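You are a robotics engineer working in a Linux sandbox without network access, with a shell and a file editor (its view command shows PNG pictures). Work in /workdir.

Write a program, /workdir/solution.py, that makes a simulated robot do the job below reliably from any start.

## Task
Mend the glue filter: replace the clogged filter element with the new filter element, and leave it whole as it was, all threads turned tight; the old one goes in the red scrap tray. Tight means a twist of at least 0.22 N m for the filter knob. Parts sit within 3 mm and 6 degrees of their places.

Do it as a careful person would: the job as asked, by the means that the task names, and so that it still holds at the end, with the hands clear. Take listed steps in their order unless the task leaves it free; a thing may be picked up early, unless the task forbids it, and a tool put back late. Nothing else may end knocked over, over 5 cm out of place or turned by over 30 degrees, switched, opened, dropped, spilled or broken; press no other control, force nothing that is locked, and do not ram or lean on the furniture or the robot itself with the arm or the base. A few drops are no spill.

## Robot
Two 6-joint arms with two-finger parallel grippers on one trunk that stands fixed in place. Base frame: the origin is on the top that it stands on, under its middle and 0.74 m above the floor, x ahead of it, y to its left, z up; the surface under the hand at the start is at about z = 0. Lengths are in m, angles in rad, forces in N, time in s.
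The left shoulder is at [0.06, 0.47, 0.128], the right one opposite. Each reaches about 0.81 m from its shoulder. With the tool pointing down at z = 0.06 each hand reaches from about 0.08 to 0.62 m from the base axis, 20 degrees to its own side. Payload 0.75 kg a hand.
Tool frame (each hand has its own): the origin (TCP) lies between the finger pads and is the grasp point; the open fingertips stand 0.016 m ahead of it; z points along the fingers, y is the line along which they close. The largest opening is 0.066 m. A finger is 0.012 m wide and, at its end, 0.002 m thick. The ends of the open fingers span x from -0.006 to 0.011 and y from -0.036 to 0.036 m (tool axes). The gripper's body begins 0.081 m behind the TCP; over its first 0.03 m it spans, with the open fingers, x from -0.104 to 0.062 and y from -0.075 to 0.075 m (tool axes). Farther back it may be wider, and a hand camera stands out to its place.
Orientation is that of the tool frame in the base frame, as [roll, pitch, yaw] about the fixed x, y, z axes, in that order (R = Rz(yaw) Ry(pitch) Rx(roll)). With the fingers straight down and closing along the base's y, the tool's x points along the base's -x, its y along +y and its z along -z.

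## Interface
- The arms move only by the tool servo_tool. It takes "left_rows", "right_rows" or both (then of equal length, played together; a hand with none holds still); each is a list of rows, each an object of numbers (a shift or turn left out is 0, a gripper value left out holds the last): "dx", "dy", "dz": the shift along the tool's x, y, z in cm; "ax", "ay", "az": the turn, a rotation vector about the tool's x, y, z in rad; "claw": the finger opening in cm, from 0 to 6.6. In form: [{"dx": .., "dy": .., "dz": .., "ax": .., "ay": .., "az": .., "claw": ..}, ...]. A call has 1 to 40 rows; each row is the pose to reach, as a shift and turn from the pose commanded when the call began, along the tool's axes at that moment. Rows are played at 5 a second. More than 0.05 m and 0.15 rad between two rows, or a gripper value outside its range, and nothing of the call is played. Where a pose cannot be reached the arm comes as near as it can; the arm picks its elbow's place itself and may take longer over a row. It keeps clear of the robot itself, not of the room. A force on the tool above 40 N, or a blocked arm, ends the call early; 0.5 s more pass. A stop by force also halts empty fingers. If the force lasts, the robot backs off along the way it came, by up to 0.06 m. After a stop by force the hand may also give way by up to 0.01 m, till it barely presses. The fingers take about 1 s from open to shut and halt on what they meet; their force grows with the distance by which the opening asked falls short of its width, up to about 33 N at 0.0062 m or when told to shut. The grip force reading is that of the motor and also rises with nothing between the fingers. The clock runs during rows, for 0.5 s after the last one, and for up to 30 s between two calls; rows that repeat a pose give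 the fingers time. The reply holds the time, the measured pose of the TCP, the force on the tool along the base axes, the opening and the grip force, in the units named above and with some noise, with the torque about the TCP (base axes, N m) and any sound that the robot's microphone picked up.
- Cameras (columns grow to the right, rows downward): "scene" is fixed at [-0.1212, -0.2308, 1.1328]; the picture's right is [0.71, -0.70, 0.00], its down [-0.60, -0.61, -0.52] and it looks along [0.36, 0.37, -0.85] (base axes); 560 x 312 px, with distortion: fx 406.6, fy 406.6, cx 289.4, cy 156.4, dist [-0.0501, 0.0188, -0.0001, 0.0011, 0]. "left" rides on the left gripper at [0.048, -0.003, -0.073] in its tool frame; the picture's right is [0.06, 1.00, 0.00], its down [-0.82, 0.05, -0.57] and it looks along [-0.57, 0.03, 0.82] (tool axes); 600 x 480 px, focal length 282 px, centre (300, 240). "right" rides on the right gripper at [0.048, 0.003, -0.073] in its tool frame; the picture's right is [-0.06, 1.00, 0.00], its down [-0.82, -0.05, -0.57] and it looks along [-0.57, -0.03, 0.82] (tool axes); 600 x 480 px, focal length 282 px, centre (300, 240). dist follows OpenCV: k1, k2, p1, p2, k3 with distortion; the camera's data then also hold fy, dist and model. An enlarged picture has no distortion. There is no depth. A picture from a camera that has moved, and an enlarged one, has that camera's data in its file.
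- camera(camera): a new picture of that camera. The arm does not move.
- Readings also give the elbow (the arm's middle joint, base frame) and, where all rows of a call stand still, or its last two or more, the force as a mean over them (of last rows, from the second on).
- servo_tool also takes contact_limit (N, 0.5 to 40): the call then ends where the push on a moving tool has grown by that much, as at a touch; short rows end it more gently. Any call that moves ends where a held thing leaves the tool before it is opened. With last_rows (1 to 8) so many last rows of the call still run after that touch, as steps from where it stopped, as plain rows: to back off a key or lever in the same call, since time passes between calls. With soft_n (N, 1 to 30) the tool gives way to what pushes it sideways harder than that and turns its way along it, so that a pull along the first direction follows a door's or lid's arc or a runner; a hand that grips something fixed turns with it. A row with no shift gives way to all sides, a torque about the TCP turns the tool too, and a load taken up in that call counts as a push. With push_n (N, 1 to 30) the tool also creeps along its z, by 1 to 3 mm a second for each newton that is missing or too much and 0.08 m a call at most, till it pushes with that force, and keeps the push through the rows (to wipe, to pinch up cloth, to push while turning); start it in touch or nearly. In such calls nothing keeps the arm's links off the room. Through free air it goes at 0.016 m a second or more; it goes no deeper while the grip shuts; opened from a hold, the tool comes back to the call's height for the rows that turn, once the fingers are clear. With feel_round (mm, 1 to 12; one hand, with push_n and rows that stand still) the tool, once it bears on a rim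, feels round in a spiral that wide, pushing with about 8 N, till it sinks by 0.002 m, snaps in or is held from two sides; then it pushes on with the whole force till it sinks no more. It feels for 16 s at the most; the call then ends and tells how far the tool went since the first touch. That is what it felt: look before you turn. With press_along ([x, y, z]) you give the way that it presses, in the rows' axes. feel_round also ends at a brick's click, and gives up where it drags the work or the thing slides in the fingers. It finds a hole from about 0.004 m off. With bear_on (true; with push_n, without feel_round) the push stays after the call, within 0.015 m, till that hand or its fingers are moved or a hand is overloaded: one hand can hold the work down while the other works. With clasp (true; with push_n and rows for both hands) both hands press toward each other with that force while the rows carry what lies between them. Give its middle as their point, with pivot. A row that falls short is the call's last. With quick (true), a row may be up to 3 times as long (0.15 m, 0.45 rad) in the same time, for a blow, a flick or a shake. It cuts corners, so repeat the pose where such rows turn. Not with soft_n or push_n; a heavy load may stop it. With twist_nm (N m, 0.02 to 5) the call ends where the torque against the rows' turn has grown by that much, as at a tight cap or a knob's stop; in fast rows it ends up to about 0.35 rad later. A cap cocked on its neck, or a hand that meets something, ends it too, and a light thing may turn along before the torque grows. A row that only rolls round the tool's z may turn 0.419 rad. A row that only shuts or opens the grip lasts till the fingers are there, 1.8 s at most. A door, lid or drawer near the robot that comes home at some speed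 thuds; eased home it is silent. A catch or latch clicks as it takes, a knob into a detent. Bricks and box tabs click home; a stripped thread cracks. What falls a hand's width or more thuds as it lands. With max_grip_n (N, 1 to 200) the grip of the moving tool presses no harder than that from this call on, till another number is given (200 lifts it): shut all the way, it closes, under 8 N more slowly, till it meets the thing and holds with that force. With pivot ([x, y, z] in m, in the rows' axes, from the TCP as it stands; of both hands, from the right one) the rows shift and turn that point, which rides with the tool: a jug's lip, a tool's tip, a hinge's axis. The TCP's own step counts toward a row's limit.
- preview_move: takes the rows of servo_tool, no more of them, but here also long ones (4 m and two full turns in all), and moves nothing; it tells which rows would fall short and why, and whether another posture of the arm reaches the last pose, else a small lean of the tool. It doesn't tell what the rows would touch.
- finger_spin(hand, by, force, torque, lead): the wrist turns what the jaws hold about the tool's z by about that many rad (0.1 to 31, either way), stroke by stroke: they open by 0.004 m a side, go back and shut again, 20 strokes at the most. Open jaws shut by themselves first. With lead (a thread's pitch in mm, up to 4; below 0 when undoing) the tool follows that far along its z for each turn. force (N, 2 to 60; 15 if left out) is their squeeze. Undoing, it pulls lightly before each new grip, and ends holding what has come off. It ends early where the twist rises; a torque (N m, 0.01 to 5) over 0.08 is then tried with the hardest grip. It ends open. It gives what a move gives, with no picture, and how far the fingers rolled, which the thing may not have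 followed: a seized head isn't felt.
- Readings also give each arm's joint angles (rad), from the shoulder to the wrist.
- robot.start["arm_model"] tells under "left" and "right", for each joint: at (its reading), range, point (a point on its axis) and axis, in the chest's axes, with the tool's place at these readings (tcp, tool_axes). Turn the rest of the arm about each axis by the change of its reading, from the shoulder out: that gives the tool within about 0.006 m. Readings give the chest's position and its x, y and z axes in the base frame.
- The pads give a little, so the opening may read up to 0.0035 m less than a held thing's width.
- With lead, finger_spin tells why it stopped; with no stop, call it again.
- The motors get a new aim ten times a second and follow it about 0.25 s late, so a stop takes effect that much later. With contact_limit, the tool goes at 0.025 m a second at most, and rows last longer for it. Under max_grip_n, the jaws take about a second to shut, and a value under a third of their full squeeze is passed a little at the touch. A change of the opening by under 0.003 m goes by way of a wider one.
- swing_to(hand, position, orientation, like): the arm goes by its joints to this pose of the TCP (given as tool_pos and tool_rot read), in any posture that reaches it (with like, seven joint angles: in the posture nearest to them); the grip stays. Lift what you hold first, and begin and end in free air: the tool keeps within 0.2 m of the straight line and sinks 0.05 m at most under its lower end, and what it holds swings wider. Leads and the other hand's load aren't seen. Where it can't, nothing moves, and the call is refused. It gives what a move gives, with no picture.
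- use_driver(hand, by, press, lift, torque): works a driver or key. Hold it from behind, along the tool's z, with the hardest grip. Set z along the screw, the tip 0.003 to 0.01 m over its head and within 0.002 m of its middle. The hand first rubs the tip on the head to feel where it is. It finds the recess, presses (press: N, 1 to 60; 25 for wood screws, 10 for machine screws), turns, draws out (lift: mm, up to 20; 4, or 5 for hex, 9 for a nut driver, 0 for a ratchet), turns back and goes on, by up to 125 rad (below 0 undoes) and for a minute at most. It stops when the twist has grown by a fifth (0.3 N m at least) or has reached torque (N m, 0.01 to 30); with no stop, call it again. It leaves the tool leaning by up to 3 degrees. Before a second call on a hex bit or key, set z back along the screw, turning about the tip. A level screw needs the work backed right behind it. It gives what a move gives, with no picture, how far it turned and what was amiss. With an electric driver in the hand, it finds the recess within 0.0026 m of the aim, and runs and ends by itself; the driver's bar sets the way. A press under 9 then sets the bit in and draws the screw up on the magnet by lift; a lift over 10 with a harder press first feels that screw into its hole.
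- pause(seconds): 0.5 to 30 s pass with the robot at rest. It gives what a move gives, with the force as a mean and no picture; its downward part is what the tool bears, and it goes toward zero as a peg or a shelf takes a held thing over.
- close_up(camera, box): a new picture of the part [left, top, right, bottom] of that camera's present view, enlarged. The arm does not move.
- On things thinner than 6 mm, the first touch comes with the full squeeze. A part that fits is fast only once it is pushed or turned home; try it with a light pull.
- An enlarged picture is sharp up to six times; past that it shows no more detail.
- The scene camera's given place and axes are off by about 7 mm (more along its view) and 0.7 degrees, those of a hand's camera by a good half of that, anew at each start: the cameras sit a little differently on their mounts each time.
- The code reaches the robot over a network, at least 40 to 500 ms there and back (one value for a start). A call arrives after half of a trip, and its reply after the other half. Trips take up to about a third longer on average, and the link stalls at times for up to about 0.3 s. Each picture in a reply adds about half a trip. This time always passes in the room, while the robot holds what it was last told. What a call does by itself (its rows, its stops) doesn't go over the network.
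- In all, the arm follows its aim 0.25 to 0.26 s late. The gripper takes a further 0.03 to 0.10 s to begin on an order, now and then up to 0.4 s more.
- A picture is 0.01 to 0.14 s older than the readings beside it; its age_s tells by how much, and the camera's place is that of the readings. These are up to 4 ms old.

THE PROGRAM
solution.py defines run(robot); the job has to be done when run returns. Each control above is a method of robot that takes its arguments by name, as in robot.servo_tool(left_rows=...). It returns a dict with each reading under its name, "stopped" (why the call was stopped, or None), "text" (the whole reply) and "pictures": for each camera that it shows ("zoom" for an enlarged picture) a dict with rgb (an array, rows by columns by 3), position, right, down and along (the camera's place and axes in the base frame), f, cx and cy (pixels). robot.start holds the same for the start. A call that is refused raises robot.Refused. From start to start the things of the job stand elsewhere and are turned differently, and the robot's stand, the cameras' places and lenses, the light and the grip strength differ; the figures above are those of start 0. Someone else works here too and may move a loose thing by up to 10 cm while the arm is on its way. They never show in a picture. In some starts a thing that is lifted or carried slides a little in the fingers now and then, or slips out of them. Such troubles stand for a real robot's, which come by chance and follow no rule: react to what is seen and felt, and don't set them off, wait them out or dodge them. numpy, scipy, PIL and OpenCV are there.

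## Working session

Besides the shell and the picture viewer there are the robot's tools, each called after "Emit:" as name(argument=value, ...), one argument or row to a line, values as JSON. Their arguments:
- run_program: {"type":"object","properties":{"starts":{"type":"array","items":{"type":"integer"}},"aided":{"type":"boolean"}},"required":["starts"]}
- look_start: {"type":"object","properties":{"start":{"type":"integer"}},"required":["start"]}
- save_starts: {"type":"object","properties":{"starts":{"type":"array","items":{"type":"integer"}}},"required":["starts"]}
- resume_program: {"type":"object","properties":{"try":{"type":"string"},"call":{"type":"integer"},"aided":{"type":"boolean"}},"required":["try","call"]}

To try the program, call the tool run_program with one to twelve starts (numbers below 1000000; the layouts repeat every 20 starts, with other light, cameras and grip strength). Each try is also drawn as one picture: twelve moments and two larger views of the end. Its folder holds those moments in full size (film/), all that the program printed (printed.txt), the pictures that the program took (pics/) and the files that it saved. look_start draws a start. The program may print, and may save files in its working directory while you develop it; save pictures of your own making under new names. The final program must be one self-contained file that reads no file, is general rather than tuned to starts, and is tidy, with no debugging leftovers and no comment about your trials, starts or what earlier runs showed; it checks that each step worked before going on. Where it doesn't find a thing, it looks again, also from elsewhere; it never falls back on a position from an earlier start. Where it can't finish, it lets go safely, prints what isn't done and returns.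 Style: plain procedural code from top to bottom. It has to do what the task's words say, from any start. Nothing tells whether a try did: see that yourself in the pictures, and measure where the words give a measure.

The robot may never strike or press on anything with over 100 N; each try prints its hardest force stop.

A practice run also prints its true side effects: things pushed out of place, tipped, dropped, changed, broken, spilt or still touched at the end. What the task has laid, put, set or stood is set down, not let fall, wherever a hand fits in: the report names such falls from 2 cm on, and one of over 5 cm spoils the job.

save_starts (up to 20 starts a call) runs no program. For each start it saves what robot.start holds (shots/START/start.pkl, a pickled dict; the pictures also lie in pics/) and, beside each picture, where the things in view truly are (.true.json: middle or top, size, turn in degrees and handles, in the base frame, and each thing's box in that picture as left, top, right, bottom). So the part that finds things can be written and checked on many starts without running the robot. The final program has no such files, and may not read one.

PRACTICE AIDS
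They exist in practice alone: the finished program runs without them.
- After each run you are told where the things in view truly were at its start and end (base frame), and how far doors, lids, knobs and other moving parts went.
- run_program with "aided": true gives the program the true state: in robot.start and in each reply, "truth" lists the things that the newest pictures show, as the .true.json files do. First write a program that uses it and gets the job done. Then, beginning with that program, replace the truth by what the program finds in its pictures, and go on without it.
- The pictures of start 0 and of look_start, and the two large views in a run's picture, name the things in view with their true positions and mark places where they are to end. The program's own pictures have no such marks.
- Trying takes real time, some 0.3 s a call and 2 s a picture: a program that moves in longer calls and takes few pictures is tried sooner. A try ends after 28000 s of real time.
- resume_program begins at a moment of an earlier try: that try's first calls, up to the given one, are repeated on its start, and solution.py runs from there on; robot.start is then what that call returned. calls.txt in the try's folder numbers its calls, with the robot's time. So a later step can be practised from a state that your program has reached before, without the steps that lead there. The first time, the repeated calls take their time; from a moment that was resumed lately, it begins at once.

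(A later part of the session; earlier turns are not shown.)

Emit:
run_program(
  starts=[45,21,29,22,24,26,27,39],
  aided=true,
)

```text
start 45: the program ran to its end; ended at 429 s after 202 calls; force stops 0; side effects: none; picture: runs/034_start45/film.png
truly, at the start (base frame, m): new filter element middle [0.218, 0.114, 0.03], turned 170.0 degrees; filter housing middle [0.102, 0.03, 0.087], turned 90.0 degrees; filter knob middle [0.102, 0.03, 0.155], turned 90.0 degrees; red scrap tray top [0.002, -0.25, 0.004], turned 90.0 degrees; red scrap tray middle [0.002, -0.25, 0.018], turned 90.0 degrees
truly, at the end (base frame, m): new filter element middle [0.218, 0.114, 0.03], turned 170.0 degrees; end disc middle [0.102, 0.029, 0.118], turned 90.0 degrees; filter housing middle [0.243, 0.228, 0.052], turned 112.0 degrees; fibre washer middle [0.082, 0.267, 0.003], turned 76.0 degrees; filter knob middle [0.084, 0.207, 0.012], turned -54.0 degrees; clogged filter element middle [0.102, 0.03, 0.073], turned 90.0 degrees; red scrap tray top [0.002, -0.25, 0.004], turned 90.0 degrees; red scrap tray middle [0.002, -0.25, 0.018], turned 90.0 degrees
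#168 Trouble: there is no free place for the housing
#169 Trouble: there is no free place for the housing
#170 Trouble: there is no free place for the housing
#171 The test drops it from [0.179 0.005 0.228]
#172    ! left 334.5 None ['heard: thud']
#173 Trouble: the housing has left the fingers
#191 Trouble: the housing is not seen between the fingers
#197 Trouble: there is no free place for the housing
#197 Trouble: there is no free place for the housing
#197 Stopped, as it went wrong too often with the housing. Not done: taking off the housing, taking off the disc, taking off the gasket, putting the old el
#198    ! left 418.1 stopped in row 26 (left hand): the force on the tool changed by as much as was asked; the commanded pose now lies on the row's line, a

start 21: the program ran to its end; ended at 1039 s after 435 calls; force stops 0; side effects: none; picture: runs/034_start21/film.png
truly, at the start (base frame, m): new filter element middle [0.107, -0.147, 0.03], turned -156.0 degrees; filter housing middle [0.148, 0.02, 0.087], turned -90.0 degrees; filter knob middle [0.148, 0.02, 0.155], turned -90.0 degrees; red scrap tray top [0.248, 0.3, 0.004], turned -90.0 degrees; red scrap tray middle [0.248, 0.3, 0.018], turned -90.0 degrees; leaflet middle [0.433, -0.09, 0.133], turned -75.0 degrees
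truly, at the end (base frame, m): filter housing middle [0.148, 0.02, 0.087], turned -69.0 degrees; filter knob middle [0.148, 0.02, 0.155], turned 139.0 degrees; clogged filter element middle [0.249, 0.294, 0.034], turned -53.0 degrees; red scrap tray top [0.248, 0.3, 0.004], turned -90.0 degrees; red scrap tray middle [0.248, 0.3, 0.018], turned -90.0 degrees; leaflet middle [0.433, -0.09, 0.133], turned -75.0 degrees
#136 The test drops it from [0.25  0.088 0.118]
#137    ! left 339.9 None ['heard: thud']
#138 Trouble: the housing has left the fingers
#146 Trouble: the housing is not where it was
#263 The test drops it from [0.16  0.032 0.17 ]
#265 Trouble: the housing has left the fingers
#277 Trouble: the housing is not where it was
#288 Trouble: the housing is not where it was
#434 The filter has its new element and is tight; the old one is in the tray.

start 29: the program ran to its end; ended at 1478 s after 572 calls; force stops 0; side effects: none; picture: runs/034_start29/film.png
truly, at the start (base frame, m): new filter element middle [0.238, 0.086, 0.03], turned 150.0 degrees; filter housing middle [0.102, 0.03, 0.087], turned 90.0 degrees; filter knob middle [0.102, 0.03, 0.155], turned 90.0 degrees; red scrap tray top [0.002, -0.25, 0.004], turned 90.0 degrees; red scrap tray middle [0.002, -0.25, 0.018], turned 90.0 degrees
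truly, at the end (base frame, m): filter housing middle [0.102, 0.029, 0.087], turned -95.0 degrees; fibre washer middle [0.103, 0.03, 0.141], turned 89.0 degrees; filter knob middle [0.102, 0.03, 0.155], turned -101.0 degrees; clogged filter element middle [0.001, -0.239, 0.034], turned 115.0 degrees; red scrap tray top [0.002, -0.25, 0.004], turned 90.0 degrees
#163 The test drops it from [0.073 0.064 0.172]
#164    ! left 373.9 None ['heard: thud, thud']
#165 Trouble: the housing has left the fingers
#278 Trouble: the gasket is not where it was
#349 The test drops it from [0.114 0.047 0.174]
#351 Trouble: the housing has left the fingers
#571 The filter has its new element and is tight; the old one is in the tray.

start 22: the program ran to its end; ended at 457 s after 172 calls; force stops 0; side effects: ft scrap was pushed out of place; picture: runs/034_start22/film.png
truly, at the start (base frame, m): new filter element middle [0.262, -0.022, 0.03], turned 98.0 degrees; filter housing middle [0.148, 0.02, 0.087], turned -90.0 degrees; fibre washer middle [0.148, 0.02, 0.141], turned -90.0 degrees; filter knob middle [0.148, 0.02, 0.155], turned -90.0 degrees; red scrap tray top [0.248, 0.3, 0.004], turned -90.0 degrees; red scrap tray middle [0.248, 0.3, 0.018], turned -90.0 degrees
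truly, at the end (base frame, m): new filter element middle [0.262, -0.022, 0.03], turned 98.0 degrees; element gasket middle [0.148, 0.02, 0.107], turned -90.0 degrees; end disc middle [0.148, 0.02, 0.118], turned -90.0 degrees; filter housing middle [0.267, 0.239, 0.027], turned 55.0 degrees; fibre washer middle [0.088, 0.248, 0.003], turned -96.0 degrees; filter knob middle [0.11, 0.198, 0.012], turned -164.0 degrees; clogged filter element middle [0.148, 0.02, 0.073], turned -90.0 degrees; red scrap tray top [0.249, 0.357, 0.004], turned -103.0 degrees; red scrap tray middle [0.249, 0.357, 0.018], turned -103.0 degrees
#136 The test drops it from [0.255 0.124 0.118]
#137    ! left 329.9 None ['heard: thud']
#138 Trouble: the housing has left the fingers
#146 Trouble: no arm can take the housing where it is
#151 Trouble: no arm can take the housing where it is
#156 Trouble: no arm can take the housing where it is
#161 Trouble: no arm can take the housing where it is
#166 Trouble: no arm can take the housing where it is
#171 Trouble: no arm can take the housing where it is
#171 Stopped, as it went wrong too often with the housing. Not done: taking off the housing, taking off the disc, taking off the gasket, putting the old el

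start 24: the program ran to its end; ended at 1129 s after 431 calls; force stops 0; side effects: none; picture: runs/034_start24/film.png
truly, at the start (base frame, m): new filter element middle [0.252, 0.031, 0.03], turned -153.0 degrees; filter housing middle [0.148, 0.02, 0.087], turned -90.0 degrees; filter knob middle [0.148, 0.02, 0.155], turned -90.0 degrees; red scrap tray top [0.248, 0.3, 0.004], turned -90.0 degrees; red scrap tray middle [0.248, 0.3, 0.018], turned -90.0 degrees; leaflet middle [0.412, -0.014, 0.133], turned -89.0 degrees
truly, at the end (base frame, m): filter housing middle [0.148, 0.02, 0.087], turned -112.0 degrees; filter knob middle [0.148, 0.02, 0.155], turned 112.0 degrees; clogged filter element middle [0.249, 0.298, 0.034], turned -53.0 degrees; red scrap tray top [0.248, 0.3, 0.004], turned -90.0 degrees; red scrap tray middle [0.248, 0.3, 0.018], turned -90.0 degrees
#112    ! left 292.6 stopped in row 12 (left hand): the held thing left the tool; the commanded pose is now the measured one []
#113 Trouble: the knob has left the fingers
#144 The test drops it from [0.22  0.075 0.148]
#146 Trouble: the housing has left the fingers
#207    ! left 606.6 stopped in row 7 (left hand): the force on the tool changed by as much as was asked; the commanded pose now lies on the row's line, as
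#277 Trouble: the housing is not where it was
#292 The test drops it from [0.154 0.022 0.171]
#293    ! left 817.1 None ['heard: thud']
#294 Trouble: the housing has left the fingers
#310    ! left 857.9 stopped in row 12 (left hand): the held thing left the tool; the commanded pose is now the measured one []
#311 Trouble: the housing has left the fingers
#430 The filter has its new element and is tight; the old one is in the tray.

start 26: the program ran to its end; ended at 435 s after 168 calls; force stops 0; side effects: none; picture: runs/034_start26/film.png
truly, at the start (base frame, m): new filter element middle [0.198, -0.09, 0.03], turned -125.0 degrees; filter housing middle [0.148, 0.07, 0.087], turned -90.0 degrees; filter knob middle [0.148, 0.07, 0.155], turned -90.0 degrees; red scrap tray top [0.248, 0.35, 0.004], turned -90.0 degrees; red scrap tray middle [0.248, 0.35, 0.018], turned -90.0 degrees; leaflet middle [0.475, -0.021, 0.133], turned -89.0 degrees
truly, at the end (base frame, m): new filter element middle [0.198, -0.09, 0.03], turned -125.0 degrees; element gasket middle [0.148, 0.07, 0.107], turned -90.0 degrees; end disc middle [0.148, 0.07, 0.118], turned -90.0 degrees; filter housing middle [0.044, 0.079, 0.027], turned -92.0 degrees; fibre washer middle [0.061, 0.214, 0.003], turned -126.0 degrees; filter knob middle [0.11, 0.25, 0.012], turned -167.0 degrees; clogged filter element middle [0.148, 0.07, 0.073], turned -90.0 degrees; red scrap tray top [0.248, 0.35, 0.004], turned -90.0 degrees; red scrap tray middle [0.248, 0.35, 0.018], turned -90.0 degrees
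#133 The test drops it from [0.096 0.088 0.171]
#134    ! left 318.0 None ['heard: thud']
#135 Trouble: the housing has left the fingers
#142 Trouble: no arm can take the housing where it is
#147 Trouble: no arm can take the housing where it is
#152 Trouble: no arm can take the housing where it is
#157 Trouble: no arm can take the housing where it is
#162 Trouble: no arm can take the housing where it is
#167 Trouble: no arm can take the housing where it is
#167 Stopped, as it went wrong too often with the housing. Not done: taking off the housing, taking off the disc, taking off the gasket, putting the old el

start 27: the program ran to its end; ended at 1278 s after 513 calls; force stops 0; side effects: none; picture: runs/034_start27/film.png
truly, at the start (base frame, m): new filter element middle [0.11, -0.205, 0.03], turned -155.0 degrees; filter housing middle [0.148, 0.02, 0.087], turned -90.0 degrees; filter knob middle [0.148, 0.02, 0.155], turned -90.0 degrees; red scrap tray top [0.248, 0.3, 0.004], turned -90.0 degrees; red scrap tray middle [0.248, 0.3, 0.018], turned -90.0 degrees; leaflet middle [0.458, 0.057, 0.133], turned -99.0 degrees
truly, at the end (base frame, m): filter housing middle [0.148, 0.02, 0.087], turned -23.0 degrees; filter knob middle [0.148, 0.02, 0.155], turned -137.0 degrees; clogged filter element middle [0.247, 0.298, 0.034], turned -54.0 degrees; red scrap tray top [0.248, 0.301, 0.004], turned -90.0 degrees; red scrap tray middle [0.248, 0.301, 0.018], turned -90.0 degrees
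#171    ! left 398.1 stopped in row 6 (left hand): the held thing left the tool; the commanded pose is now the measured one []
#172 Trouble: the washer has left the fingers
#196 The test drops it from [0.25  0.088 0.117]
#197    ! left 461.6 None ['heard: thud']
#198 Trouble: the housing has left the fingers
#243    ! left 617.0 stopped in row 7 (left hand): the force on the tool changed by as much as was asked; the commanded pose now lies on the row's line, as
#250 Trouble: the new element is not where it was
#333 The test drops it from [0.172 0.038 0.171]
#334    ! left 836.5 None ['heard: thud']
#335 Trouble: the housing has left the fingers
#512 The filter has its new element and is tight; the old one is in the tray.

start 39: the program ran to its end; ended at 1032 s after 454 calls; force stops 0; side effects: none; picture: runs/034_start39/film.png
truly, at the start (base frame, m): new filter element middle [0.287, 0.016, 0.03], turned 85.0 degrees; filter housing middle [0.148, 0.02, 0.087], turned -90.0 degrees; fibre washer middle [0.148, 0.02, 0.141], turned -90.0 degrees; filter knob middle [0.148, 0.02, 0.155], turned -90.0 degrees; red scrap tray top [0.248, 0.3, 0.004], turned -90.0 degrees; red scrap tray middle [0.248, 0.3, 0.018], turned -90.0 degrees; leaflet middle [0.501, 0.083, 0.133], turned -88.0 degrees
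truly, at the end (base frame, m): filter housing middle [0.148, 0.02, 0.087], turned -140.0 degrees; fibre washer middle [0.148, 0.02, 0.141], turned -94.0 degrees; filter knob middle [0.148, 0.02, 0.155], turned 112.0 degrees; clogged filter element middle [0.25, 0.296, 0.034], turned -54.0 degrees; red scrap tray top [0.248, 0.3, 0.004], turned -90.0 degrees; red scrap tray middle [0.248, 0.3, 0.018], turned -90.0 degrees
#146 The test drops it from [0.24  0.098 0.124]
#147    ! left 326.3 None ['heard: thud']
#148 Trouble: the housing has left the fingers
#192    ! left 459.8 stopped in row 7 (left hand): the force on the tool changed by as much as was asked; the commanded pose now lies on the row's line, as
#277 The test drops it from [0.163 0.032 0.172]
#279 Trouble: the housing has left the fingers
#291 Trouble: the housing is not where it was
#302 Trouble: the housing is not where it was
#313 Trouble: the housing is not where it was
#453 The filter has its new element and is tight; the old one is in the tray.
```

```bash
cd /workdir && f() { grep -v "guess\|stock\|ends\|hover\|  down\|settled" runs/034_start$1/log.txt | awk -v pat="$2" -v n=$3 '$0~pat && !done {c=n; done=1; print prev2; print prev} c-->0 {print} {prev2=prev; prev=$0}' | cut -c1-170; }; echo "-- 24"; f 24 "left the tool" 9; echo "-- 27"; f 27 "left the tool" 14; echo "-- 45"; f 45 "no free place" 32; grep -h "^tray\|^white" runs/034_start45/log.txt
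```

```text
-- 24
  hold [-2.5  0.8 28.6] [ 0.4 -0.2]
  bare 981 981 0
   ! left 292.6 stopped in row 12 (left hand): the held thing left the tool; the commanded pose is now the measured one []
Trouble: the knob has left the fingers
  see #118 knob missing foot [125.1 192.   -0.8] moved [ -0.7   0.8 -12.3] tilt [0. 0.] share 0.97 TRUE [0.119, 0.192, 0.012] foot [0.0, 0.023] tilt 0
  see #119 knob missing foot [180.3  68.6  -0.2] moved [ 43.4   3.9 -11.7] tilt [-0. -0.] share 0.55 TRUE [0.119, 0.192, 0.012] foot [0.0, 0.023] tilt 0
  see #120 knob missing foot [189.9  82.6  21. ] moved [15.9 15.7  9.5] tilt [-54.8  16.9] share 0.51 TRUE [0.119, 0.192, 0.012] foot [0.0, 0.023] tilt 0
  see #121 knob missing foot [ 27.7 -17.9  22.6] moved [-23.5 -23.6  11.1] tilt [ 52.6 -22. ] share 0.49 TRUE [0.119, 0.192, 0.012] foot [0.0, 0.023] tilt 0
  see #123 knob missing foot [125.3 191.9  -1.1] moved [  0.1  -0.1 -11.7] tilt [-0.  0.] share 1.00 TRUE [0.119, 0.192, 0.012] foot [0.0, 0.023] tilt 0
== taking off the knob: call 123
  see #125 washer on rod foot [154.5  20.8 139.3] moved [0.1 0.6 0.3] tilt [-0.   0.1] share 1.00 TRUE [0.148, 0.02, 0.141] foot [0.139, 0.144] tilt 0
-- 27
  see #170 washer held foot [142.1  18.  139.2] moved [0.7 0.2 0.2] tilt [-0.2  0.5] share 1.00 TRUE [0.149, 0.02, 0.141] foot [0.139, 0.144] tilt 0
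  hold [ 2.1  0.1 18.1] [0.5 0. ]
   ! left 398.1 stopped in row 6 (left hand): the held thing left the tool; the commanded pose is now the measured one []
Trouble: the washer has left the fingers
  see #176 washer missing foot [141.2  18.6 139.4] moved [-0.2  0.8 -8.6] tilt [-0.   0.1] share 1.00 TRUE [0.148, 0.02, 0.141] foot [0.139, 0.144] tilt 0
  see #178 washer on rod foot [141.3  18.4 139.2] moved [-0.1  0.6 -0.2] tilt [-0.  0.] share 1.00 TRUE [0.148, 0.02, 0.141] foot [0.139, 0.144] tilt 0
grip left t 414.8 p [141.8  15.6 156.6] tilt [0.05 0.16] w 22.4 g 18.6 F [0.1, 4.4, -0.6] M [-0.11, 0.0, 0.01] 
  see #181 washer held foot [141.9  18.4 139.4] moved [ 0.4  0.6 -0.1] tilt [0.  0.6] share 0.98 TRUE [0.148, 0.02, 0.142] foot [0.139, 0.144] tilt 0
  hold [ 2.7  0.5 17.2] [0.8 0.2]
lifted left t 417.7 p [142.4  16.1 183.5] tilt [0.16 0.13] w 22.4 g 18.4 F [-0.6, 3.3, -2.6] M [-0.11, 0.02, -0.02] 
  see #184 washer held foot [ 97.3 229.5 117.7] moved [-0.4 -0.9 -1.7] tilt [-0.9  3. ] share 1.00 TRUE [0.102, 0.232, 0.121] foot [0.119, 0.124] tilt 1
  hold [ 1.8  0.  18.9] [ 3.8 -0.1]
  bare 697 697 0
   set down left t 430.6 miss [ 0.2 -0.2 -0.6] deg [-0.1 -0.1  0. ] F [0.0, 0.1, 2.1]
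  see #189 washer on table foot [ 93.  260.4   0.6] moved [0.1 0.8 0.6] tilt [-0.  0.] share 1.00 TRUE [0.097, 0.261, 0.003] foot [0.0, 0.005] tilt 0
== taking off the washer: call 189
-- 45
  hold [-78.9   3.8 -19.7] [57.  -2.9]
lifted left t 322.3 p [100.9  23.9 144.8] tilt [-0.12 -0.03] w 52.9 g 32.9 F [-0.8, -3.0, -1.2] M [0.05, -0.02, -0.03] 
Trouble: there is no free place for the housing
Trouble: there is no free place for the housing
Trouble: there is no free place for the housing
The test drops it from [0.179 0.005 0.228]
   ! left 334.5 None ['heard: thud']
Trouble: the housing has left the fingers
  see #176 housing missing foot [93.3 29.4 96.9] moved [-3.9  3.6  0.9] tilt [ 2.8 -3.1] share 0.32 TRUE [0.108, 0.025, 0.115] foot [0.055, 0.175] tilt 17
  see #179 housing missing foot [92.2 31.  67. ] moved [-8.9 32.3 15. ] tilt [ 11.6 -11.7] share 0.78 TRUE [0.108, 0.025, 0.115] foot [0.055, 0.175] tilt 17
  see #181 housing missing foot [92.3 30.7 66.3] moved [-10.4  10.3 -50.5] tilt [ 11.6 -11.8] share 0.82 TRUE [0.108, 0.025, 0.115] foot [0.055, 0.175] tilt 17
  see #183 housing on rod foot [92.2 27.4 64.5] moved [-0.1 -3.3 -1.8] tilt [11.9 -9.8] share 0.58 TRUE [0.108, 0.025, 0.115] foot [0.055, 0.175] tilt 17
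grip left t 371.3 p [103.9  14.7 114.4] tilt [-11.44  11.96] w 52.9 g 32.5 F [1.0, -4.0, 1.6] M [0.19, 0.06, -0.01] 
  see #186 housing held foot [92.6 28.8 64.5] moved [0.4 1.3 0. ] tilt [ 11.5 -10.2] share 0.60 TRUE [0.107, 0.025, 0.115] foot [0.055, 0.175] tilt 16
  hold [ 3.2 -0.6 52.9] [1.8 0.2]
lifted left t 378.1 p [ 99.1  20.3 217.9] tilt [0.1  2.32] w 52.9 g 32.9 F [-0.1, 0.5, -1.8] M [0.14, -0.02, -0.02] 
  see #190 housing held foot [231.1 255.9 120.6] moved [-2.6  3.2  0.3] tilt [ 2.7 -3.7] share 0.38 TRUE [0.234, 0.259, 0.172] foot [0.118, 0.226] tilt 4
  see #191 housing held foot [284.6 187.  194.5] moved [ 29.  -37.6  52.1] tilt [-35.3  44.9] share 0.35 TRUE [0.234, 0.259, 0.172] foot [0.118, 0.226] tilt 4
  see #191 housing held foot [277.7 196.9 113.1] moved [ 23.7 -29.9 -24.3] tilt [-30.7  39. ] share 0.00 TRUE [0.234, 0.259, 0.172] foot [0.118, 0.226] tilt 4
  see #191 housing held foot [285.4 193.4 149.5] moved [ 33.5 -36.   16.5] tilt [-27.   38.9] share 0.21 TRUE [0.234, 0.259, 0.172] foot [0.118, 0.226] tilt 4
  see #191 housing held foot [267.5 212.7 141.4] moved [ 18.  -19.8  12.3] tilt [-20.7  24.2] share 0.37 TRUE [0.234, 0.259, 0.172] foot [0.118, 0.226] tilt 4
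  see #191 housing held foot [267.  218.6 124.3] moved [ 20.2 -17.5  -1.6] tilt [-21.5  21. ] share 0.28 TRUE [0.234, 0.259, 0.172] foot [0.118, 0.226] tilt 4
  see #191 housing held foot [247.4 236.7 118.1] moved [ 3.7 -3.2 -5.2] tilt [-7.8  8.2] share 0.35 TRUE [0.234, 0.259, 0.172] foot [0.118, 0.226] tilt 4
  see #191 housing held foot [244.9 241.2 118.7] moved [ 4.5 -2.8 -2.7] tilt [-7.   5.6] share 0.35 TRUE [0.234, 0.259, 0.172] foot [0.118, 0.226] tilt 4
  see #191 housing held foot [232.2 254.3 120.2] moved [-4.8  5.9 -0.3] tilt [ 1.9 -2.3] share 0.34 TRUE [0.234, 0.259, 0.172] foot [0.118, 0.226] tilt 4
  see #191 housing held foot [231.  255.9 120.6] moved [-2.6  3.2  0.3] tilt [ 2.8 -3.7] share 0.39 TRUE [0.234, 0.259, 0.172] foot [0.118, 0.226] tilt 4
  see #191 housing held foot [230.9 256.  120.7] moved [ 0.7 -1.1 -0.3] tilt [ 2.8 -3.6] share 0.38 TRUE [0.234, 0.259, 0.172] foot [0.118, 0.226] tilt 4
  see #191 housing held foot [231.2 257.8 121.2] moved [ 4.4 -3.5 -1.2] tilt [ 4.4 -7.1] share 0.27 TRUE [0.234, 0.259, 0.172] foot [0.118, 0.226] tilt 4
  see #191 housing held foot [228.4 258.8 121.8] moved [ 4.7 -6.4 -2.9] tilt [ 18.3 -21.3] share 0.20 TRUE [0.234, 0.259, 0.172] foot [0.118, 0.226] tilt 4
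  see #191 housing held foot [227.3 260.7 123.1] moved [ 6.5 -8.2 -4.6] tilt [ 21.6 -27.1] share 0.24 TRUE [0.234, 0.259, 0.172] foot [0.118, 0.226] tilt 4
  see #191 housing held foot [235.8 261.5 125. ] moved [ 17.6 -10.7  -6.4] tilt [ 19.5 -34.9] share 0.23 TRUE [0.234, 0.259, 0.172] foot [0.118, 0.226] tilt 4
  see #191 housing held foot [234.8 262.  126.9] moved [ 18.8 -13.   -8.8] tilt [ 22.2 -36.2] share 0.22 TRUE [0.234, 0.259, 0.172] foot [0.118, 0.226] tilt 4
  see #191 housing held foot [228.7 260.6 136.3] moved [ 14.5 -16.7  -4.1] tilt [ 32.2 -37. ] share 0.01 TRUE [0.234, 0.259, 0.172] foot [0.118, 0.226] tilt 4
  see #191 housing held foot [231.5 265.2 142.1] moved [ 18.7 -13.7  -3.4] tilt [ 31.9 -42.2] share 0.09 TRUE [0.234, 0.259, 0.172] foot [0.118, 0.226] tilt 4
white [200. 194. 176.] [231.8593 223.1117 203.1463]
tray [ 0.0034 -0.2511  0.004 ] [ 0.0023 -0.2448  0.004 ] 0.8592979907989502 432
white [147. 137. 119.] [251.2494 238.35   214.7353]
tray [-0.0052 -0.2498  0.004 ] [-0.0097 -0.2609  0.004 ] 0.6592638492584229 774
```

```bash
cd /workdir && for s in 21 39 24; do echo "-- $s"; grep -v "guess\|stock\|ends\|hover\|  down\|settled" runs/034_start$s/log.txt | grep -B2 "not where it was" | cut -c1-170; done; echo; grep -v "guess\|stock\|ends\|hover\|  down\|settled" runs/034_start24/log.txt | grep -B5 -A3 "857.9" | cut -c1-170
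```

```text
-- 21
  see #144 housing missing foot [268.7  73.5   6.5] moved [ 19.  -14.8 -44.4] tilt [-12.6   9.6] share 0.88 TRUE [0.257, 0.09, 0.052] foot [0.0, 0.104] tilt 0
  see #146 housing on table foot [248.8  89.8   1.9] moved [-19.9  16.3  -4.7] tilt [-0.3  0.1] share 0.62 TRUE [0.257, 0.09, 0.052] foot [0.0, 0.104] tilt 0
Trouble: the housing is not where it was
--
  see #275 housing missing foot [160.7  15.6  83.4] moved [ 14.  -14.2 -31.5] tilt [-11.  16.] share 0.92 TRUE [0.15, 0.027, 0.115] foot [0.055, 0.175] tilt 17
  see #277 housing on table foot [148.9  18.   74.8] moved [-11.8   2.3  -8.6] tilt [-2.3 16.3] share 0.20 TRUE [0.15, 0.027, 0.115] foot [0.055, 0.175] tilt 17
Trouble: the housing is not where it was
--
  see #286 housing missing foot [153.6  21.   63.7] moved [  5.8  -9.1 -50.6] tilt [-5.8  9.5] share 0.92 TRUE [0.15, 0.027, 0.115] foot [0.055, 0.175] tilt 17
  see #288 housing on rod foot [153.4  19.6  59.8] moved [-0.2 -1.4 -3.9] tilt [-5.4  9.6] share 0.08 TRUE [0.15, 0.027, 0.115] foot [0.055, 0.175] tilt 17
Trouble: the housing is not where it was
-- 39
  see #289 housing missing foot [168.5  20.2  60.9] moved [  5.7  -6.7 -50.9] tilt [-5.8  8.3] share 0.87 TRUE [0.152, 0.026, 0.115] foot [0.056, 0.174] tilt 16
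  see #291 housing on table foot [147.6  14.9  65. ] moved [-20.9  -5.3   4.2] tilt [ 7.3 12.4] share 0.81 TRUE [0.152, 0.026, 0.115] foot [0.056, 0.174] tilt 16
Trouble: the housing is not where it was
--
  see #300 housing missing foot [168.6  19.8  61. ] moved [  5.7  -7.3 -50.9] tilt [-6.   8.4] share 0.87 TRUE [0.152, 0.026, 0.115] foot [0.056, 0.174] tilt 16
  see #302 housing on table foot [145.7  14.8  65.5] moved [-23.   -5.    4.5] tilt [ 8.6 12.6] share 1.00 TRUE [0.152, 0.026, 0.115] foot [0.056, 0.174] tilt 16
Trouble: the housing is not where it was
--
  see #311 housing missing foot [168.2  19.5  60.6] moved [  4.8  -8.3 -51.7] tilt [-5.7  8.6] share 0.88 TRUE [0.152, 0.026, 0.115] foot [0.056, 0.174] tilt 16
  see #313 housing on table foot [147.8  14.6  65.3] moved [-20.3  -4.9   4.7] tilt [ 7.2 12.6] share 0.81 TRUE [0.152, 0.026, 0.115] foot [0.056, 0.174] tilt 16
Trouble: the housing is not where it was
-- 24
== putting on the disc: call 273
  see #277 housing on table foot [ 10.1 265.6   0.3] moved [  8.5 -17.4   0.3] tilt [ 0.  -0.1] share 0.05 TRUE [0.03, 0.219, 0.052] foot [0.0, 0.104] tilt 0
Trouble: the housing is not where it was

  see #302 housing missing foot [161.2  19.2  66.1] moved [ 14.8  -0.2 -49.2] tilt [-16.2   0.3] share 0.66 TRUE [0.14, 0.019, 0.115] foot [0.056, 0.175] tilt 16
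  see #304 housing on rod foot [160.1  19.5  65.3] moved [-1.1  0.3 -0.8] tilt [-15.5   0.2] share 0.68 TRUE [0.14, 0.019, 0.115] foot [0.056, 0.175] tilt 16
grip left t 851.0 p [145.8  16.5 118.5] tilt [16.18 -0.23] w 53.0 g 29.1 F [0.0, 3.8, 0.0] M [-0.09, -0.03, -0.06] 
  see #308 housing held foot [160.7  19.6  66. ] moved [0.6 0.1 0.7] tilt [-15.8   0.3] share 0.78 TRUE [0.14, 0.019, 0.115] foot [0.056, 0.175] tilt 16
  hold [ 3.3  0.2 54.6] [-0.   0.4]
   ! left 857.9 stopped in row 12 (left hand): the held thing left the tool; the commanded pose is now the measured one []
Trouble: the housing has left the fingers
  see #315 housing missing foot [154.3  19.8  35.3] moved [ -0.1  -0.4 -60.7] tilt [ 0. -0.] share 0.59 TRUE [0.148, 0.02, 0.087] foot [0.035, 0.139] tilt 0
== putting on the housing: call 315
```

```bash
cd /workdir; ls; wc -l src/*.py dbg.py; cat build.sh; cat src/00_head.py src/05_parts.py
```

```text
an_fr.py
an_tr.py
build.sh
cal0.pkl
cal0.py
cal1.py
calsets.pkl
dbg.py
dv.py
e1.py
e2.py
e3.py
e4.py
e5.py
e6.py
e7.py
edge0.py
exp_common.py
fing0.py
kin0.py
last.sh
lib.py
lib0.py
log.txt
mont.py
old_arm.py
pics
plot.py
res.sh
runs
shots
solution.py
src
start0
t_cal.py
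t_dim.py
t_fit.py
t_fp.py
t_knob.py
t_model.py
t_model2.py
t_model3.py
t_near.py
t_pic.py
t_plan.py
t_plan2.py
t_play.py
t_reach.py
t_scene.py
t_tint.py
t_white.py
t_zoom.py
th_left.pkl
th_right.pkl
v
    7 src/00_head.py
   31 src/05_parts.py
  272 src/10_arm.py
  332 src/20_vision.py
  119 src/30_room.py
  130 src/40_calib.py
  255 src/50_find.py
  313 src/60_handle.py
  119 src/70_knob.py
  124 src/80_job.py
   65 dbg.py
 1767 total
#!/bin/bash
# build.sh [extra file]: development build with the tracing helpers
cd /workdir; cat src/*.py dbg.py $1 > solution.py; python3 -c "import ast;ast.parse(open('solution.py').read())"
import itertools

import cv2
import numpy as np
from scipy.optimize import least_squares
from scipy.spatial.transform import Rotation


# ---------------------------------------------------------------- what the things are like

# shape: cylinders (radius, from, to, colour) above the part's foot; hole: radius of the hole in its top;
# seat: height of its foot in the whole filter; pinch: height of the fingertips above its foot; squeeze in N.
PARTS = {
    "knob": {"shape": [(0.0100, 0.0, 0.009, None), (0.0174, 0.009, 0.023, "dark")], "hole": 0.00425,
             "gates": [0.157], "rest": 0.151, "seat": 0.143, "pinch": 0.012, "width": 0.035, "squeeze": 30, "rough": 0.0009},
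    "washer": {"shape": [(0.0119, 0.0, 0.005, "red")], "hole": 0.0048,
               "gates": [0.157], "seat": 0.139, "pinch": 0.0008, "width": 0.024, "squeeze": 20, "reversible": True},
    "housing": {"shape": [(0.0269, 0.0, 0.095, "blue"), (0.0080, 0.095, 0.104, "blue")], "hole": 0.005,
                "gates": [0.157, 0.064, 0.043], "seat": 0.035, "pinch": 0.038, "width": 0.054, "squeeze": 30},
    "disc": {"shape": [(0.0179, 0.0, 0.003, "dark"), (0.0099, 0.003, 0.014, "dark")], "hole": 0.0048,
             "gates": [0.157], "seat": 0.111, "pinch": 0.006, "width": 0.020, "squeeze": 25},
    "gasket": {"shape": [(0.0169, 0.0, 0.008, "green")], "hole": 0.005,
               "gates": [0.157], "seat": 0.103, "pinch": 0.0038, "width": 0.034, "squeeze": 15, "reversible": True},
    "old element": {"shape": [(0.0169, 0.0, 0.004, "brown"), (0.0160, 0.004, 0.056, "brown"),
                              (0.0169, 0.056, 0.060, "brown")], "hole": 0.0093,
                    "gates": [0.157, 0.049], "seat": 0.043, "pinch": 0.042, "width": 0.033, "squeeze": 18, "reversible": True},
    "new element": {"shape": [(0.0169, 0.0, 0.004, "blue"), (0.0162, 0.004, 0.056, None),
                              (0.0169, 0.056, 0.060, "blue")], "hole": 0.0093,
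                    "gates": [0.157, 0.049], "seat": 0.043, "pinch": 0.042, "width": 0.033, "squeeze": 18, "reversible": True},
}
STACK = ["old element", "gasket", "disc", "housing", "washer", "knob"]
ROD_TOP, ROD_RADIUS, PITCH = 0.157, 0.004, 0.00125
SCREWS = np.array([(x, y, 0.0065) for x in (-0.065, 0.065) for y in (-0.035, 0.035)])
TRAY_FLOOR, TRAY_RIM = 0.004, 0.035
FINGERTIP = np.array([0.0028, 0.0, 0.0158])
WIDEST = 0.066
BEVEL = 0.0006
TIGHT = 0.32
```

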